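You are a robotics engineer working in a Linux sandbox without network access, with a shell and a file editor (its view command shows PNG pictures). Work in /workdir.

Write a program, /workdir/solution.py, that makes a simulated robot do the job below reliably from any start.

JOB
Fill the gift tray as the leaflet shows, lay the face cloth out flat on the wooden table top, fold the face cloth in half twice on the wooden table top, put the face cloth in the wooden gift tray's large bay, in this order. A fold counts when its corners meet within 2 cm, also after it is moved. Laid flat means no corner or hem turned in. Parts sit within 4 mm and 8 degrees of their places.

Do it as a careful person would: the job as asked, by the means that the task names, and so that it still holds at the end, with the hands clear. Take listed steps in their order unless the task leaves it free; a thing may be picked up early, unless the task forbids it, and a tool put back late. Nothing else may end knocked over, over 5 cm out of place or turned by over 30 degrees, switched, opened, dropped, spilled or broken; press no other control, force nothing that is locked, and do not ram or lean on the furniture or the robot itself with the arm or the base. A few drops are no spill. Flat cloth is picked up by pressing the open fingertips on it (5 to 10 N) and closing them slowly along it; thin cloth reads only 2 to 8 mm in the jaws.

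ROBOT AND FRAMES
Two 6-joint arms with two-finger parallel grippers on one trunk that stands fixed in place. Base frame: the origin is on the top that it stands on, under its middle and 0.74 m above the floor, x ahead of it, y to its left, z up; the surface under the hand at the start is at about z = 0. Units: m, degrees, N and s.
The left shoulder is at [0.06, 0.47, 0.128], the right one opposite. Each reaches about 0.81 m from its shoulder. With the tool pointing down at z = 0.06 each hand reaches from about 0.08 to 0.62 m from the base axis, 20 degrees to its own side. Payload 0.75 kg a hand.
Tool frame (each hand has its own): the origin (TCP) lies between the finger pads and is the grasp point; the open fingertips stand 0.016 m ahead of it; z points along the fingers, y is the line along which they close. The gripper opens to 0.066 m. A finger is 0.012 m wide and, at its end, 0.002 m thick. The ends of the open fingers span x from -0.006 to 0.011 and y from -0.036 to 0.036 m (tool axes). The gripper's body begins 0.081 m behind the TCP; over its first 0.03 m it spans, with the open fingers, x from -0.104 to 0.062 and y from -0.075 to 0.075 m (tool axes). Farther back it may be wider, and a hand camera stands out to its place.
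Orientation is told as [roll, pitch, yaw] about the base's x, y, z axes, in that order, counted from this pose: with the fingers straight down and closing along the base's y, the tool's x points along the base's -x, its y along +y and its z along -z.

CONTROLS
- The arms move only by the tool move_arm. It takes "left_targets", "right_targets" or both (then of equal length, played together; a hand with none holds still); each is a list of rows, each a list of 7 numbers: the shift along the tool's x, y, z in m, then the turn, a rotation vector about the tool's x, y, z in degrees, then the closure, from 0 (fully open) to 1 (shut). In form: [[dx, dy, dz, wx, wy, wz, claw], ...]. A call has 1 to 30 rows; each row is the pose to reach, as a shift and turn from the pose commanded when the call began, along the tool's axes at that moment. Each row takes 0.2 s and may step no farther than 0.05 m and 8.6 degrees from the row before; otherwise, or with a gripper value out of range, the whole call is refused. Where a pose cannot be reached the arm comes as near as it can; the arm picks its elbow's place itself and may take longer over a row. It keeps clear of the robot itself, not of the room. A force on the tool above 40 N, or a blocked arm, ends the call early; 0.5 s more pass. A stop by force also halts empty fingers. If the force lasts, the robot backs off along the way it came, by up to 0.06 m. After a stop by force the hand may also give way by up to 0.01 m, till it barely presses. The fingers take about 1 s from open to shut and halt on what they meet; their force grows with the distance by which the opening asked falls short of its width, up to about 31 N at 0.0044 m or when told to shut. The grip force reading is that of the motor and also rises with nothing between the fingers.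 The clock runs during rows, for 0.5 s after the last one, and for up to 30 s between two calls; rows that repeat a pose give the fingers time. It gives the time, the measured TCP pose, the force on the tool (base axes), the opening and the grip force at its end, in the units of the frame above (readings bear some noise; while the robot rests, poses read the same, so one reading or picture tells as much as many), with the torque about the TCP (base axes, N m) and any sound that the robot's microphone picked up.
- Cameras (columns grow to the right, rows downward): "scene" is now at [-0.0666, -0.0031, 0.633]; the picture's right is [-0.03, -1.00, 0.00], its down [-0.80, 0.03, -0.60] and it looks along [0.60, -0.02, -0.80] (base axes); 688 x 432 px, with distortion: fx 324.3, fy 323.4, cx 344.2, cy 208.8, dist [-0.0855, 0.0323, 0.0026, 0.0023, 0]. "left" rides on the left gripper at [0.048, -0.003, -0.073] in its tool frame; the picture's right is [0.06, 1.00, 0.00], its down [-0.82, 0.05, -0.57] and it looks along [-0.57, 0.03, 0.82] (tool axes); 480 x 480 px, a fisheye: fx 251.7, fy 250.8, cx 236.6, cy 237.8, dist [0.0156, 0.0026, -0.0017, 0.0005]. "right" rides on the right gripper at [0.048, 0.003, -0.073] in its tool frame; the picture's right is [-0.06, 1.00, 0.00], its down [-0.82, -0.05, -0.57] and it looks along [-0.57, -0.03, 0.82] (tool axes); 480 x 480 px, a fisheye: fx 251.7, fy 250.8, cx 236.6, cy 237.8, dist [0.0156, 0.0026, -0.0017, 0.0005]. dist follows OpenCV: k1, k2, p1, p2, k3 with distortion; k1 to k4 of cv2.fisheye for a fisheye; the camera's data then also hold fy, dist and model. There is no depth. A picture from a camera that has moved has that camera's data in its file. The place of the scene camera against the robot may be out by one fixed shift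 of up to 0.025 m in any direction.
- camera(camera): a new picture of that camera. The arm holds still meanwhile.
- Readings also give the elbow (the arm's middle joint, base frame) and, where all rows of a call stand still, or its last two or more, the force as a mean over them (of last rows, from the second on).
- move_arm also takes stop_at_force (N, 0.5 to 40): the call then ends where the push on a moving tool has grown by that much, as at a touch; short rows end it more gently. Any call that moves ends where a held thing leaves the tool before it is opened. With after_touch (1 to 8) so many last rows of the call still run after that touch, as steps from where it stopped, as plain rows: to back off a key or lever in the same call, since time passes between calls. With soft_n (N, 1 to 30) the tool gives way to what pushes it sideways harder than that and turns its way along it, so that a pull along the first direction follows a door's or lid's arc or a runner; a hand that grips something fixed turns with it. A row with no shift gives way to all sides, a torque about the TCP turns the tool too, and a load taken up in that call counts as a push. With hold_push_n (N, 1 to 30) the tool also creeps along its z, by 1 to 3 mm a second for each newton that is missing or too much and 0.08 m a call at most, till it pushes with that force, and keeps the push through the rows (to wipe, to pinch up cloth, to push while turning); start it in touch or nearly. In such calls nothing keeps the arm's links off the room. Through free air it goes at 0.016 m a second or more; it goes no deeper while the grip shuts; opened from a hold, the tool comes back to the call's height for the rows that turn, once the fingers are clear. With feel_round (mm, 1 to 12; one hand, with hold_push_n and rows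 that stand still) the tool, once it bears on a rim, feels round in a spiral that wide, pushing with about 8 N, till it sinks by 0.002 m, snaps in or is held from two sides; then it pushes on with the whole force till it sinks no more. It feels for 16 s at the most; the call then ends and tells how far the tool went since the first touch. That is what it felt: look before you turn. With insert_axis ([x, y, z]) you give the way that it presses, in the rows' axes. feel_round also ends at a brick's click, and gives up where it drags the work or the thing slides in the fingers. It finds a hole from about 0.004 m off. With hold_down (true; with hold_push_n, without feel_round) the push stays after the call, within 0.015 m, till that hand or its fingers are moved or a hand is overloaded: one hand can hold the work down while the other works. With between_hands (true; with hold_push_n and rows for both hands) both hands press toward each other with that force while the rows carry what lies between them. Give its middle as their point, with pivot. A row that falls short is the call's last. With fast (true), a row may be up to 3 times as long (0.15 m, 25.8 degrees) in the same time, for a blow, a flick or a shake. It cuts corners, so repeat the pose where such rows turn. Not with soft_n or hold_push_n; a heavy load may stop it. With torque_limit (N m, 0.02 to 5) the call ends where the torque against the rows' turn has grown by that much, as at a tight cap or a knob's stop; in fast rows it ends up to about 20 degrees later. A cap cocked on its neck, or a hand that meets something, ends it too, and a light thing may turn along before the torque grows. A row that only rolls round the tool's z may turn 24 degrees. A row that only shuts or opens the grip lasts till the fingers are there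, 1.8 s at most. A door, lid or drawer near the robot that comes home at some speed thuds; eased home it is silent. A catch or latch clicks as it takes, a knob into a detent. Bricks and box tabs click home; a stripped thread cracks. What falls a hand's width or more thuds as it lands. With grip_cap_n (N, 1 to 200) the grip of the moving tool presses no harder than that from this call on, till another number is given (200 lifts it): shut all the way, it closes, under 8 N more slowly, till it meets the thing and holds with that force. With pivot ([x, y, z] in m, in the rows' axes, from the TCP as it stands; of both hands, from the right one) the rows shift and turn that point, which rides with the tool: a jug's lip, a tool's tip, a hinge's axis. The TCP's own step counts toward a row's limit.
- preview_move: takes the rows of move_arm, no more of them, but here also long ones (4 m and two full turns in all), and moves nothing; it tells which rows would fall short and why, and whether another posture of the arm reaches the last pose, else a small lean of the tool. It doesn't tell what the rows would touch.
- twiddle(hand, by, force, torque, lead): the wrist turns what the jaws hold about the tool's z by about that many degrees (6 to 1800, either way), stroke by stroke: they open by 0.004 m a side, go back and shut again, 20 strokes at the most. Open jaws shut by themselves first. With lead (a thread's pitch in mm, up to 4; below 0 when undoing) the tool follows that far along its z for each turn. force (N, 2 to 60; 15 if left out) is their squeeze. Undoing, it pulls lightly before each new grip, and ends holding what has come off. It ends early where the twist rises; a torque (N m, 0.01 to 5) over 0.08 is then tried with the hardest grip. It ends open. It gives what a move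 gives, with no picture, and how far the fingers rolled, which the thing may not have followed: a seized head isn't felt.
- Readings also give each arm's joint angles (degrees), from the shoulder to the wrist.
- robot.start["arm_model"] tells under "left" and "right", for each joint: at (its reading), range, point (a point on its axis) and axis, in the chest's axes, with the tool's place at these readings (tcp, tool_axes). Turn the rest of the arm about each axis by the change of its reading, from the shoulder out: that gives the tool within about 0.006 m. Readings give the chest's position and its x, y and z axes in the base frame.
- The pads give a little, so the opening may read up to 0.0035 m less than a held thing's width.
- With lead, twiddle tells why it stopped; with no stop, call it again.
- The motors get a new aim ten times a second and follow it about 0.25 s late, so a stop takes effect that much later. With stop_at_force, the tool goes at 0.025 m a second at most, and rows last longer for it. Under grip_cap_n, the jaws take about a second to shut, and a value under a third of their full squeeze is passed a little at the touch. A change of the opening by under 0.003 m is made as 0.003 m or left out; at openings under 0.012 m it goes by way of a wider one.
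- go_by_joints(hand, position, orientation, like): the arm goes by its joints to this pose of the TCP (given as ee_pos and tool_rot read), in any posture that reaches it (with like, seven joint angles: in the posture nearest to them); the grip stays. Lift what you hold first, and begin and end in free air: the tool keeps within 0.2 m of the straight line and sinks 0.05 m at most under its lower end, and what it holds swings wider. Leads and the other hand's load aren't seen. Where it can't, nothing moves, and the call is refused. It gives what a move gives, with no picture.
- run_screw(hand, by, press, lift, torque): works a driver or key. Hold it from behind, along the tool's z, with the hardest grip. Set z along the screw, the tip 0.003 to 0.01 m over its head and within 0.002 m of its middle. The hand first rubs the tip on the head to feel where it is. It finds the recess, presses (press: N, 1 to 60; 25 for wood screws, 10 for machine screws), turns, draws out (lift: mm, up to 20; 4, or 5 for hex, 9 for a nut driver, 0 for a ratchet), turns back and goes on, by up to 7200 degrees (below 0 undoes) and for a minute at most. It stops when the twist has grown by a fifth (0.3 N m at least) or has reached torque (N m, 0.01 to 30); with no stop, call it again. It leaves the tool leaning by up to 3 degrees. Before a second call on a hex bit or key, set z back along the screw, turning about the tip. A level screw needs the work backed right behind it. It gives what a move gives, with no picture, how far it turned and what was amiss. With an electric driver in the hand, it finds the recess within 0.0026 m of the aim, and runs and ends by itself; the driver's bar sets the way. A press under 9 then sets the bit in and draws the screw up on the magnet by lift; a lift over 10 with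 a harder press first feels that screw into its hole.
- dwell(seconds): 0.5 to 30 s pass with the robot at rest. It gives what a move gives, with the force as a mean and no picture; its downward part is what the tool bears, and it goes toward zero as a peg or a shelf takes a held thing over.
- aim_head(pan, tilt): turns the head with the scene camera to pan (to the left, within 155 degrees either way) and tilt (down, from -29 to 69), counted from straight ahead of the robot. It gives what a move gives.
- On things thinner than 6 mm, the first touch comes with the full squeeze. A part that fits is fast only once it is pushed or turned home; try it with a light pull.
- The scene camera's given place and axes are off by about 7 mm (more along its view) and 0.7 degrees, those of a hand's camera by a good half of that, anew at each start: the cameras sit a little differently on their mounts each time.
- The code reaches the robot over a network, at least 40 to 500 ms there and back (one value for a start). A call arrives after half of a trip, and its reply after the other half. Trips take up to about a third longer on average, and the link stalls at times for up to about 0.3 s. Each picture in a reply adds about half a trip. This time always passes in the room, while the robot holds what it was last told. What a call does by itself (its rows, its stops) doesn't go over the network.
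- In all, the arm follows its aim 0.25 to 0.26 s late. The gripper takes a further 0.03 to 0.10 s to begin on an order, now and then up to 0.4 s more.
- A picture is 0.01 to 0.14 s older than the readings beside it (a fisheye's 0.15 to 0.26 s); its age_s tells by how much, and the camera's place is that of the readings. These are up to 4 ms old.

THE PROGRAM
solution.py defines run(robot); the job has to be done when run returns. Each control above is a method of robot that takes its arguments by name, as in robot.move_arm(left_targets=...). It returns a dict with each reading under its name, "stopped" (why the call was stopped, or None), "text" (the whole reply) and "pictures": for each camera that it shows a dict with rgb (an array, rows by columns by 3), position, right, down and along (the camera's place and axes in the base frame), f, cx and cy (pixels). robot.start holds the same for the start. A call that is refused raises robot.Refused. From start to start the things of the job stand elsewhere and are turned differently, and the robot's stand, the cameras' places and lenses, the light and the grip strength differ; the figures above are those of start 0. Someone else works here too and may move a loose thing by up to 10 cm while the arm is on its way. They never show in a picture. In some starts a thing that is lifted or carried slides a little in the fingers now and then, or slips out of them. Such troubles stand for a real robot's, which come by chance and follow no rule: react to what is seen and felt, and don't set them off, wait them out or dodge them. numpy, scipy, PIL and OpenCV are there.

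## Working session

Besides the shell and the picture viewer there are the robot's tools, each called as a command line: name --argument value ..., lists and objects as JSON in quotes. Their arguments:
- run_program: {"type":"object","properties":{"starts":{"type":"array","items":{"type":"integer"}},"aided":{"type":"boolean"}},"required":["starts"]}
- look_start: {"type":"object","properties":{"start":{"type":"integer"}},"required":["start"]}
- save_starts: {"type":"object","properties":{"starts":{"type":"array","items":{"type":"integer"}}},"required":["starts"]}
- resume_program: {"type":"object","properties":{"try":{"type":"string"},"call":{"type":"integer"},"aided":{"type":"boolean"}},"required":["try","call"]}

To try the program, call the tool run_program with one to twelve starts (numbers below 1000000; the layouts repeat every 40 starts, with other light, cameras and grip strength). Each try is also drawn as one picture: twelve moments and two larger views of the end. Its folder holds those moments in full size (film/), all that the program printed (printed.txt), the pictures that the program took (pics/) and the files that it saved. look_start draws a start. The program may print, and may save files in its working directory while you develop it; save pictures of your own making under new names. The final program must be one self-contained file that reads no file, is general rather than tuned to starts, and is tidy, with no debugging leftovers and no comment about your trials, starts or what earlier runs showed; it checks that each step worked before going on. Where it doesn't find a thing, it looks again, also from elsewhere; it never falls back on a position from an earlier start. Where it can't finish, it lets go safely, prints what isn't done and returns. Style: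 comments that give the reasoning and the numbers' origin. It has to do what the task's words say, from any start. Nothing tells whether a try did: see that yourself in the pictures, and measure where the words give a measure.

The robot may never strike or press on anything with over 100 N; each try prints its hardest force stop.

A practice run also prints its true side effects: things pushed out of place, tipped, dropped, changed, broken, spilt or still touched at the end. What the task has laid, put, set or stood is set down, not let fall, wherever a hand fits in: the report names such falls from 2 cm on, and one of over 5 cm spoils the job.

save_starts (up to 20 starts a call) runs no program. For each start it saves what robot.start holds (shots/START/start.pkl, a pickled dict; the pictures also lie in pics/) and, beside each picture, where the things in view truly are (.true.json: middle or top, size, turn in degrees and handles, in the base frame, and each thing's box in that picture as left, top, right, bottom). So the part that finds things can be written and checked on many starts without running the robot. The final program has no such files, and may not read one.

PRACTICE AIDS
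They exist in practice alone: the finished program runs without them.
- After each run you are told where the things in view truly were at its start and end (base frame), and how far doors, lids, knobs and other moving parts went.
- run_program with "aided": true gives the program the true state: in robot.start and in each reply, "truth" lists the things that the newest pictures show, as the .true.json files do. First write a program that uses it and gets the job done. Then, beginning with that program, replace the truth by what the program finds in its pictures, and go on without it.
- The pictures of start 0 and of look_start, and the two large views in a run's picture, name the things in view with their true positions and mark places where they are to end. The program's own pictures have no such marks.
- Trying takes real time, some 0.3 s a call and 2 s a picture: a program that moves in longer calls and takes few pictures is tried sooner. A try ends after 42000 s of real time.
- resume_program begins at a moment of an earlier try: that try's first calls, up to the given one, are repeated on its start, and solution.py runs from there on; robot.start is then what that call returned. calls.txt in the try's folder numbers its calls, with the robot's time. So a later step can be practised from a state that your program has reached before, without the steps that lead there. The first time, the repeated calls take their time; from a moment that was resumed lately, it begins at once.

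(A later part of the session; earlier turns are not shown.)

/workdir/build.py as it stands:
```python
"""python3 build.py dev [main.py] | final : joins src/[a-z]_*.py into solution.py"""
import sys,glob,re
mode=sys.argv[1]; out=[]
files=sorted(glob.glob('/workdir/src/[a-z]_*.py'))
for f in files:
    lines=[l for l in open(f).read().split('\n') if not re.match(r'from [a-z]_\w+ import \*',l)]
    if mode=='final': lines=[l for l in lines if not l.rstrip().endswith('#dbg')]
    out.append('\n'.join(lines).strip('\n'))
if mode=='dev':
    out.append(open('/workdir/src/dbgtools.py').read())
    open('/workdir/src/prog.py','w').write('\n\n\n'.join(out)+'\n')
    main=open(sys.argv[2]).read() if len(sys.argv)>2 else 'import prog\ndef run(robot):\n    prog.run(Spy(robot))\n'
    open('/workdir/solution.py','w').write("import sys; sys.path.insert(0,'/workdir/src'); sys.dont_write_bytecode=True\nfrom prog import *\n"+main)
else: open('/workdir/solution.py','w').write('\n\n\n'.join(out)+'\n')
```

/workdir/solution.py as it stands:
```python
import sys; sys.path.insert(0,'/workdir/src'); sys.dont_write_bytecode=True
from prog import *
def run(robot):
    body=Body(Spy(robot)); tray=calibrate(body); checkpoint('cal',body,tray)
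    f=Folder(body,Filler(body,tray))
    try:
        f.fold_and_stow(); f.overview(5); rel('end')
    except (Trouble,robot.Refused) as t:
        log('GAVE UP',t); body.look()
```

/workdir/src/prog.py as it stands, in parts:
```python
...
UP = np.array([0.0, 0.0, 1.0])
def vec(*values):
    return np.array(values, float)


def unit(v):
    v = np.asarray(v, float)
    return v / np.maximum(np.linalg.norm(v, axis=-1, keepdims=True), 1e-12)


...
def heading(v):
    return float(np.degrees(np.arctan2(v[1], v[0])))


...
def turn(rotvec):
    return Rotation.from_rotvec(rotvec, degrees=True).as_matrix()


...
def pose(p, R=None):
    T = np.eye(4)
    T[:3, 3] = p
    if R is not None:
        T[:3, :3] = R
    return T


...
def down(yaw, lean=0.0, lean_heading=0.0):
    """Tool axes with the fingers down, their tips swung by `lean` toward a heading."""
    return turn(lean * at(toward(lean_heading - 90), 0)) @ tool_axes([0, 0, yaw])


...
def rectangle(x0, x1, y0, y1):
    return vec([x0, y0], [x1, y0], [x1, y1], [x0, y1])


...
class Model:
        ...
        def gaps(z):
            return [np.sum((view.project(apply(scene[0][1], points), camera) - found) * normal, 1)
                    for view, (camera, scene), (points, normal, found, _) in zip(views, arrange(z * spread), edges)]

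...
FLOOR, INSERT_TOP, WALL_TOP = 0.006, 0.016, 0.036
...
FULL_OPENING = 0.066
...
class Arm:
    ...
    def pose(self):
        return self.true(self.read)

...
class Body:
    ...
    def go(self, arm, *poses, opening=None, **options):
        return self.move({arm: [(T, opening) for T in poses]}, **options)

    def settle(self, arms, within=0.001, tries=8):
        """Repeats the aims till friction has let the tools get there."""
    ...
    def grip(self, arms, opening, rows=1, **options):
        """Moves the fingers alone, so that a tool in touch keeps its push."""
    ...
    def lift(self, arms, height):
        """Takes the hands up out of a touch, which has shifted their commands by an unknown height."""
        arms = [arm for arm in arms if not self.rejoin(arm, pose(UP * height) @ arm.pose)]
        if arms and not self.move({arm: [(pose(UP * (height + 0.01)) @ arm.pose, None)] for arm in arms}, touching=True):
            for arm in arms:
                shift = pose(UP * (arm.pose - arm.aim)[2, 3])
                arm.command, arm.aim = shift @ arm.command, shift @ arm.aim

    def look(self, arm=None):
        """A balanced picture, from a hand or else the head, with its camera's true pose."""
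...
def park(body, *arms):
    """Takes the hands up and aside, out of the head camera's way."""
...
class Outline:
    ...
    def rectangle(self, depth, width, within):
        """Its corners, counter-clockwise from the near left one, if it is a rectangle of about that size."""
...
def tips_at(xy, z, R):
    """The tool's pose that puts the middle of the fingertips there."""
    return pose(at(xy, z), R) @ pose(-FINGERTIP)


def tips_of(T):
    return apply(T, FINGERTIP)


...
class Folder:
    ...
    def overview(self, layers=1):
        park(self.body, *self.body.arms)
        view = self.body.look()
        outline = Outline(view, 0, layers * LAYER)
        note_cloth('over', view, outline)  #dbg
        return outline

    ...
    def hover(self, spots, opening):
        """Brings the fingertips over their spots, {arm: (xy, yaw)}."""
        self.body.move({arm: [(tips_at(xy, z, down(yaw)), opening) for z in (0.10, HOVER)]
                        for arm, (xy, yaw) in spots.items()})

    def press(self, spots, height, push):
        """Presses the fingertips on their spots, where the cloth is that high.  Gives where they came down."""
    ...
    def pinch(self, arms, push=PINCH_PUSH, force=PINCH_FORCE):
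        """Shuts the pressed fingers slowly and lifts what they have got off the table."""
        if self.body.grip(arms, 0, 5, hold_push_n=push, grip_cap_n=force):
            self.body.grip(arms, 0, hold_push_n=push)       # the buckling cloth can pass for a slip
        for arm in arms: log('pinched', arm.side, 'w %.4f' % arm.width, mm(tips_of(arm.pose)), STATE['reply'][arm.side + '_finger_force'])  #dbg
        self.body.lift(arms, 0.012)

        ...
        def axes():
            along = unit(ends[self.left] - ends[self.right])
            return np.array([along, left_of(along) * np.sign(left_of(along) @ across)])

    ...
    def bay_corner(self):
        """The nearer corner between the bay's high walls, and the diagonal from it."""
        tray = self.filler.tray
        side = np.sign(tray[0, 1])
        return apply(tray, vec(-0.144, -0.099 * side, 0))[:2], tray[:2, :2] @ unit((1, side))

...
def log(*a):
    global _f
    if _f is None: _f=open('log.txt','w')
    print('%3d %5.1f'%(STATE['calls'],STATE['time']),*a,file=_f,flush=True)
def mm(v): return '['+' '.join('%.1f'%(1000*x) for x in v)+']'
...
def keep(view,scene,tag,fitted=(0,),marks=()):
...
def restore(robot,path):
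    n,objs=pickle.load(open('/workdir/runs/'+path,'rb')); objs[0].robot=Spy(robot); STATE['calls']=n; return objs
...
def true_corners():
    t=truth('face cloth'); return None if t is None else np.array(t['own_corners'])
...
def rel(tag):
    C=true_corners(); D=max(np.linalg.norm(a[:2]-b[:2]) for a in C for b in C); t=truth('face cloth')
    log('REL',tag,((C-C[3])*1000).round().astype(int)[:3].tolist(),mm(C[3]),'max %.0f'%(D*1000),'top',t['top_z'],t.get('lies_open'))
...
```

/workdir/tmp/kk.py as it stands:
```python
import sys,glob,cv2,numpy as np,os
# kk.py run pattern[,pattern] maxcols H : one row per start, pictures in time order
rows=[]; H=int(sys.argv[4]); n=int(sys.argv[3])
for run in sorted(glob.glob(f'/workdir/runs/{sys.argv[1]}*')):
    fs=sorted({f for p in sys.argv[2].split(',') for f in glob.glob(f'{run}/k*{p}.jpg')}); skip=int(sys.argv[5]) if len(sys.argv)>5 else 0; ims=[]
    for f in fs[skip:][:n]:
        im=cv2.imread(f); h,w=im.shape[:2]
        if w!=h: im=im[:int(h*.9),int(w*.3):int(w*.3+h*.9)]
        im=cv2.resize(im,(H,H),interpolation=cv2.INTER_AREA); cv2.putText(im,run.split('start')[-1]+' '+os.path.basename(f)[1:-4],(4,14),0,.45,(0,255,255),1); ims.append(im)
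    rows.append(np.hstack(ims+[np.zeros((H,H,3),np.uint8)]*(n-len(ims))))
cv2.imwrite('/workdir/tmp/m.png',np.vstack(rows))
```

View /workdir/tmp/m.png

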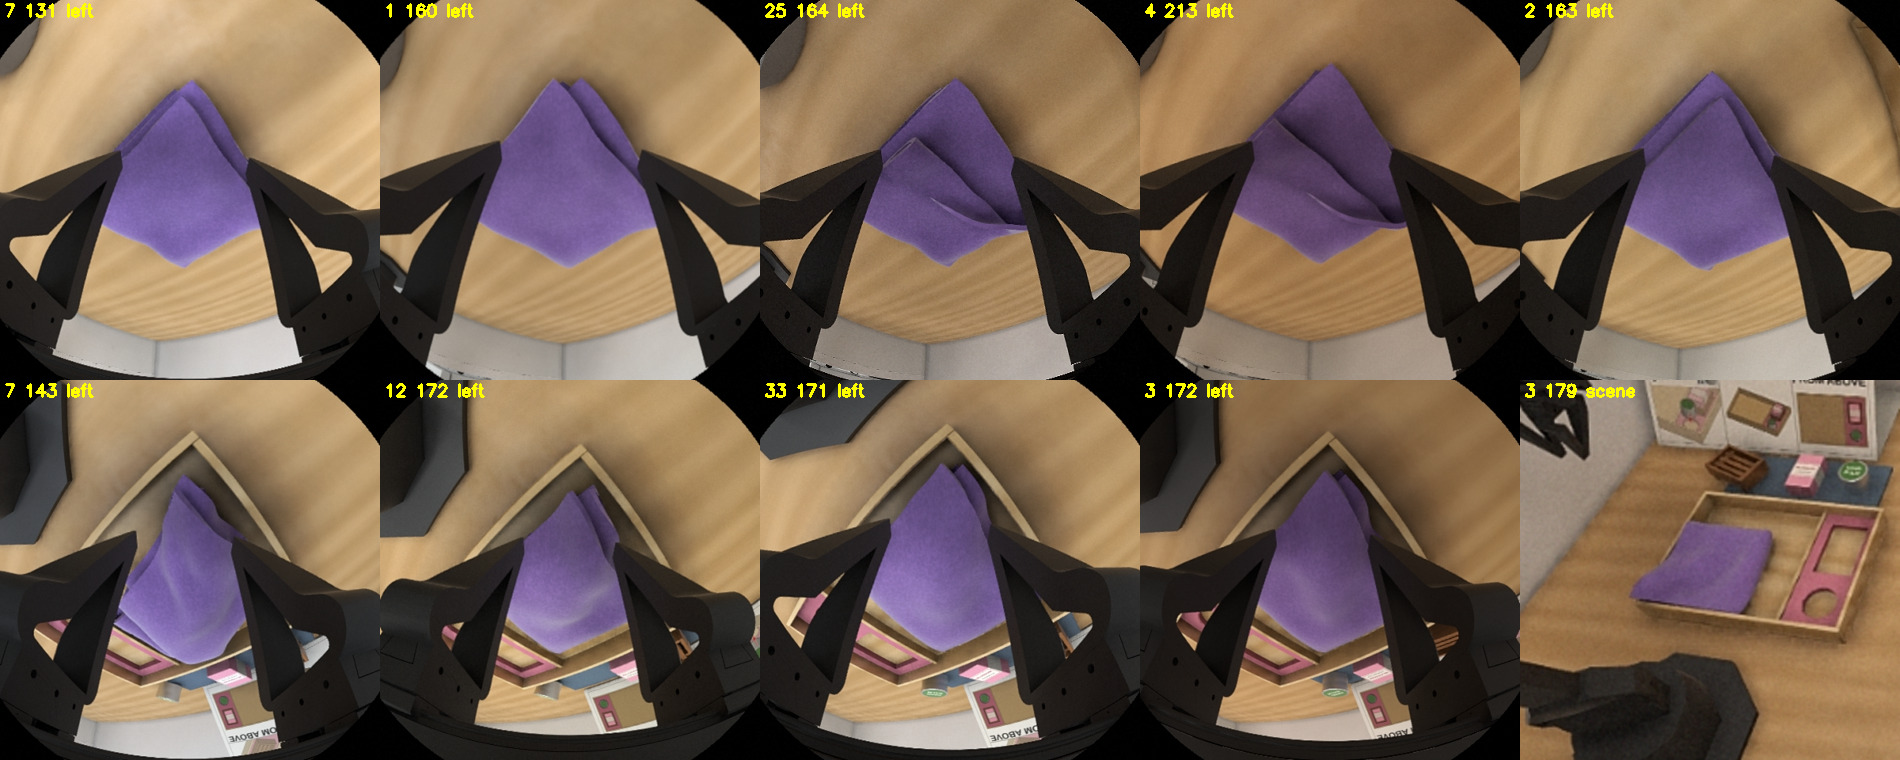

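```bash
cd /workdir
cat > tmp/main_q.py <<'E'
def run(robot):
    import importlib, exp
    L=open('/workdir/tmp/queue.txt').read().strip().split('\n'); open('/workdir/tmp/queue.txt','w').write('\n'.join(L[1:])+'\n')
    log('EXP',L[0])
    try: eval(L[0],vars(exp),{'robot':robot})
    except (Trouble,robot.Refused) as t: log('GAVE UP',t)
E
cat > src/exp.py <<'E'
"""experiment helpers on top of prog"""
from prog import *
def resume(robot,path):
    """checkpoints are taken with both arms parked, so the commands stand"""
    return restore(robot,path)
def R(body,tag,arm=None):
    v=body.look(arm); keep(v,[],tag); rel(tag)
def slide(f,arm,a,b,yaw,h):
    f.hover({arm:(a,yaw)},0.04); f.press({arm:(a,yaw)},h,4)
    z=tips_of(arm.aim)[2]; f.body.go(arm,tips_at(b,z,down(yaw)),step=0.015,touching=True); f.body.lift([arm],0.05)
def square(f,over=0.007,back=0.075,times=1):
    body,arm=f.body,f.left; corner,d=f.bay_corner(); Rr=down(heading(d)); axes=np.array([turn(UP*a)[:2,:2]@d for a in (45,-45)])
    for _ in range(times):
        C=true_corners()[:,:2]; gaps=((C-corner)@axes.T).min(0); start=corner+gaps@axes+back*d; end=start-(gaps+over)@axes
        log('gaps',mm(gaps))
        body.go(arm,tips_at(start,0.06,Rr),opening=0.03); body.settle([arm],0.002,3)
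        body.go(arm,*[tips_at(s,FLOOR+0.014,Rr) for s in (start,end)],step=0.005,touching=True)
        body.go(arm,pose(UP*0.045)@arm.pose,step=0.007); R(body,'squared',arm)
def straddle(robot,cp,depth=0.025,cap=14,final=0.0,zend=0.008,rel_=0.06,sq=2):
    body,f,c=resume(robot,cp); arm=f.left; inward=unit(c[2]-c[0]); yaw=heading(inward); R(body,'start')
    C=true_corners()[:,:2]; xy=np.array([C[:,0].min(),C[:,1].max()]); start=xy+depth*inward
    f.hover({arm:(start,yaw)},FULL_OPENING); f.press({arm:(start,yaw)},0.002,4)
    if body.grip([arm],final,5,hold_push_n=4,grip_cap_n=cap): body.grip([arm],final,hold_push_n=4)
    log('pinched left w %.4f'%arm.width,STATE['reply']['left_finger_force']); body.lift([arm],0.012); R(body,'held',arm)
    corner,d=f.bay_corner(); end,R0,R1=corner+(depth+0.018)*d,down(yaw),down(heading(d))
    body.go(arm,tips_at(start+0.01*inward,0.06,R0),tips_at(start+0.05*inward,0.15,R0),tips_at((0.26,0.08),0.23,R0),tips_at((0.28,0.15),0.27,R0),tips_at(end+0.17*d,0.27,R1),step=0.03); R(body,'hang')
    body.go(arm,*[tips_at(end+a*d,z,R1) for a,z in ((0.17,0.20),(0.10,0.15),(0.03,0.06),(0,0.025),(0,zend))],step=0.016,touching=True); R(body,'laid',arm)
    body.grip([arm],rel_,4); body.go(arm,pose(UP*0.06)@arm.aim,step=0.008); R(body,'stowed',arm)
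    square(f,times=sq); park(body,arm); R(body,'end')
def closed(robot,cp,depth=0.027,cap=14,lean=0,sq=2):
    body,f,c=resume(robot,cp); arm=f.left; R(body,'start'); m=c.mean(0); shift=vec(0.23,0.11)-m
    slide(f,arm,m+(-0.02,0.02),m+(-0.02,0.02)+shift,-45,0.022); c=f.overview(4).rectangle(0.147,0.15,0.03); R(body,'slid')
    inward=unit(c[2]-c[0]); yaw=heading(inward); start=c[2]-depth*inward
    f.hover({arm:(start,yaw)},FULL_OPENING); f.press({arm:(start,yaw)},0.004,4); f.pinch([arm],4,cap); R(body,'held',arm)
    corner,d=f.bay_corner(); end,R0,R1=corner+(0.212-depth+0.015)*d,down(yaw),down(heading(d))
    body.go(arm,tips_at(start-0.01*inward,0.06,R0),tips_at(start-0.05*inward,0.15,R0),tips_at(start-0.1*inward,0.25,R0),tips_at(end-0.13*d,0.26,R1),step=0.03); R(body,'hang')
    body.go(arm,*[tips_at(end-a*d,z,R1) for a,z in ((0.14,0.20),(0.09,0.15))],step=0.016,touching=True); R(body,'touch')
    body.go(arm,*[tips_at(end-a*d,z,R1) for a,z in ((0.02,0.06),(0,0.025),(0,0.012))],step=0.016,touching=True); R(body,'laid',arm)
    body.grip([arm],0.06,4); body.go(arm,pose(UP*0.06)@arm.aim,step=0.008); R(body,'stowed',arm)
    square(f,times=sq); park(body,arm); R(body,'end')
E
python3 build.py dev tmp/main_q.py
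cat > tmp/queue.txt <<'E'
straddle(robot,'038_start7/cp_step2.pkl')
closed(robot,'038_start7/cp_step2.pkl')
straddle(robot,'038_start7/cp_step2.pkl',depth=0.027,cap=7)
E
cat > tmp/q.sh <<'E'
# q.sh from to : REL lines of experiment runs
for n in $(seq -f %03g $1 ${2:-$1}); do for d in /workdir/runs/${n}_*; do echo == $n; grep -E "${3:-EXP|REL|GAVE|landed|pinched [lr]|gaps}" $d/log.txt | cut -c11-125 | sed 's/REL //; s/\], \[/|/g; s/, /,/g'; done; done
E
grep -n "CHECKPOINT step2" runs/038_start{7,12,2}/log.txt; sed -n '126,130p' runs/038_start7/calls.txt | cut -c1-100
```

```text
runs/038_start7/log.txt:160:128 196.5 CHECKPOINT step2
runs/038_start12/log.txt:189:155 251.9 CHECKPOINT step2
runs/038_start2/log.txt:206:160 256.0 CHECKPOINT step2
126 195.4 s move_arm
127 196.5 s go_by_joints
128 196.8 s camera
129 200.8 s move_arm
130 202.0 s dwell
```

resume_program --try "038_start7" --call 128 --aided true

```text
start 7: the program ran to its end; ended at 256 s after 34 calls; force stops 0; side effects: none; picture: runs/039_start7/film.png
truly, at the start (base frame, m): wooden gift tray middle [0.313, 0.457, 0.018], turned -90.0 degrees; slatted soap dish middle [0.486, 0.535, 0.024], turned -90.0 degrees; blossom bath soap middle [0.486, 0.445, 0.021], turned -90.0 degrees; hand balm tin middle [0.485, 0.304, 0.022], turned 140.0 degrees; face cloth middle [0.493, -0.362, 0.007], its own corners [[0.492, -0.414, 0.008], [0.672, -0.471, 0.024], [0.405, -0.354, 0.008], [0.345, -0.227, 0.003]], 62% lying open; wooden table top top [0.346, 0.12, 0.0], turned -90.0 degrees; wooden gift tray's large bay top [0.313, 0.504, 0.006], turned -90.0 degrees; gift board middle [0.486, 0.45, 0.004], turned -90.0 degrees; bath gift leaflet middle [0.64, 0.553, 0.133],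 turned -91.0 degrees
truly, at the end (base frame, m): wooden gift tray middle [0.308, 0.464, 0.018], turned -90.0 degrees; slatted soap dish middle [0.486, 0.535, 0.024], turned -90.0 degrees; blossom bath soap middle [0.486, 0.445, 0.021], turned -90.0 degrees; hand balm tin middle [0.485, 0.304, 0.022], turned 140.0 degrees; face cloth middle [0.331, 0.43, 0.024], its own corners [[0.344, 0.438, 0.01], [0.369, 0.241, 0.003], [0.367, 0.422, 0.009], [0.223, 0.595, 0.009]], 59% lying open; wooden table top top [0.346, 0.12, 0.0], turned -90.0 degrees; wooden gift tray's large bay top [0.308, 0.511, 0.006], turned -90.0 degrees; microwave door middle [0.346, -0.804, 0.311], turned to 0.0 degrees (shut 0.0, open 100.0); gift board middle [0.486, 0.45, 0.004], turned -90.0 degrees; bath gift leaflet middle [0.64, 0.553, 0.133], turned -91.0 degrees; top left sink unit drawer middle [0.375, -0.891, 0.047], slid to 0.0 (shut 0.0, open 0.475)
truly, parts that move: microwave door turns from 0 (shut) to 100 (open) degrees: 0 at the start, 0 to 0 on the way, 0 at the end; top left sink unit drawer slides from 0 (shut) to 475 (open) mm: 0 at the start, 0 to 0 on the way, 0 at the end
```

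resume_program --try "038_start7" --call 128 --aided true

```text
start 7: the program crashed; ended at 218 s after 12 calls; force stops 0; side effects: none; picture: runs/040_start7/film.png
truly, at the start (base frame, m): wooden gift tray middle [0.313, 0.457, 0.018], turned -90.0 degrees; slatted soap dish middle [0.486, 0.535, 0.024], turned -90.0 degrees; blossom bath soap middle [0.486, 0.445, 0.021], turned -90.0 degrees; hand balm tin middle [0.485, 0.304, 0.022], turned 140.0 degrees; face cloth middle [0.493, -0.362, 0.007], its own corners [[0.492, -0.414, 0.008], [0.672, -0.471, 0.024], [0.405, -0.354, 0.008], [0.345, -0.227, 0.003]], 62% lying open; wooden table top top [0.346, 0.12, 0.0], turned -90.0 degrees; wooden gift tray's large bay top [0.313, 0.504, 0.006], turned -90.0 degrees; gift board middle [0.486, 0.45, 0.004], turned -90.0 degrees; bath gift leaflet middle [0.64, 0.553, 0.133], turned -91.0 degrees
truly, at the end (base frame, m): wooden gift tray middle [0.313, 0.457, 0.018], turned -90.0 degrees; slatted soap dish middle [0.486, 0.535, 0.024], turned -90.0 degrees; blossom bath soap middle [0.486, 0.445, 0.021], turned -90.0 degrees; hand balm tin middle [0.485, 0.304, 0.022], turned 140.0 degrees; face cloth middle [0.237, 0.074, 0.016], its own corners [[0.134, 0.089, 0.014], [0.307, -0.051, 0.019], [0.173, 0.155, 0.021], [0.164, 0.179, 0.003]], 32% lying open; wooden table top top [0.346, 0.12, 0.0], turned -90.0 degrees; wooden gift tray's large bay top [0.313, 0.504, 0.006], turned -90.0 degrees; microwave door middle [0.346, -0.804, 0.311], turned to 0.0 degrees (shut 0.0, open 100.0); gift board middle [0.486, 0.45, 0.004], turned -90.0 degrees; bath gift leaflet middle [0.64, 0.553, 0.133], turned -91.0 degrees; top left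 sink unit drawer middle [0.375, -0.891, 0.047], slid to 0.0 (shut 0.0, open 0.475)
truly, parts that move: microwave door turns from 0 (shut) to 100 (open) degrees: 0 at the start, 0 to 0 on the way, 0 at the end; top left sink unit drawer slides from 0 (shut) to 475 (open) mm: 0 at the start, 0 to 0 on the way, 0 at the end
Traceback (most recent call last):
  File "solution.py", line 7, in run
    try: eval(L[0],vars(exp),{'robot':robot})
         ~~~~^^^^^^^^^^^^^^^^^^^^^^^^^^^^^^^^
  File "<string>", line 1, in <module>
  File "/workdir/src/exp.py", line 33, in closed
    inward=unit(c[2]-c[0]); yaw=heading(inward); start=c[2]-depth*inward
                ~^^^
TypeError: 'NoneType' object is not subscriptable
```

```bash
cd /workdir; sh tmp/q.sh 39 40; python3 - <<'E'
import subprocess,cv2,numpy as np
ims=[]
for r in ('039','040'):
    subprocess.run(['python3','tmp/kk.py',r,'held,hang,touch,laid,stowed,squared,end','8','240']); ims.append(cv2.imread('tmp/m.png'))
cv2.imwrite('tmp/m.png',np.vstack(ims))
E
```

```text
== 039
EXP straddle(robot,'038_start7/cp_step2.pkl')
start [[6,-96,11|190,-183,10|18,-23,21]] [171.0 62.0 3.0] max 264 top 0.049 0.31
landed left [-1.0 -0.5 0.2] [-1.3,3.0,7.2]
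pinched left w 0.0042 15.1
held [[-1,-90,-5|186,-183,-8|21,-22,20]] [175.0 61.0 19.0] max 261 top 0.049 0.3
hang [[19,-51,-256|-5,-257,-277|18,-58,-253]] [355.0 462.0 280.0] max 257 top 0.284 0.37
laid [[118,-158,-10|133,-357,-19|139,-168,-13]] [236.0 583.0 22.0] max 381 top 0.051 0.55
stowed [[116,-155,2|133,-353,-6|136,-164,0]] [234.0 586.0 9.0] max 377 top 0.051 0.56
gaps [12.2 11.5]
squared [[121,-158,1|146,-355,-6|144,-174,0]] [223.0 596.0 9.0] max 384 top 0.052 0.59
gaps [1.1 1.7]
squared [[121,-157,1|146,-354,-6|144,-173,0]] [223.0 595.0 9.0] max 383 top 0.052 0.59
end [[121,-157,1|146,-354,-6|144,-173,0]] [223.0 595.0 9.0] max 383 top 0.052 0.59
== 040
EXP closed(robot,'038_start7/cp_step2.pkl')
start [[6,-96,11|190,-183,10|18,-23,21]] [171.0 62.0 3.0] max 264 top 0.049 0.31
landed left [-1.4 -1.7 18.1] [0.7,-1.6,6.2]
slid [[-30,-90,11|143,-230,16|9,-24,18]] [164.0 179.0 3.0] max 271 top 0.047 0.32
```

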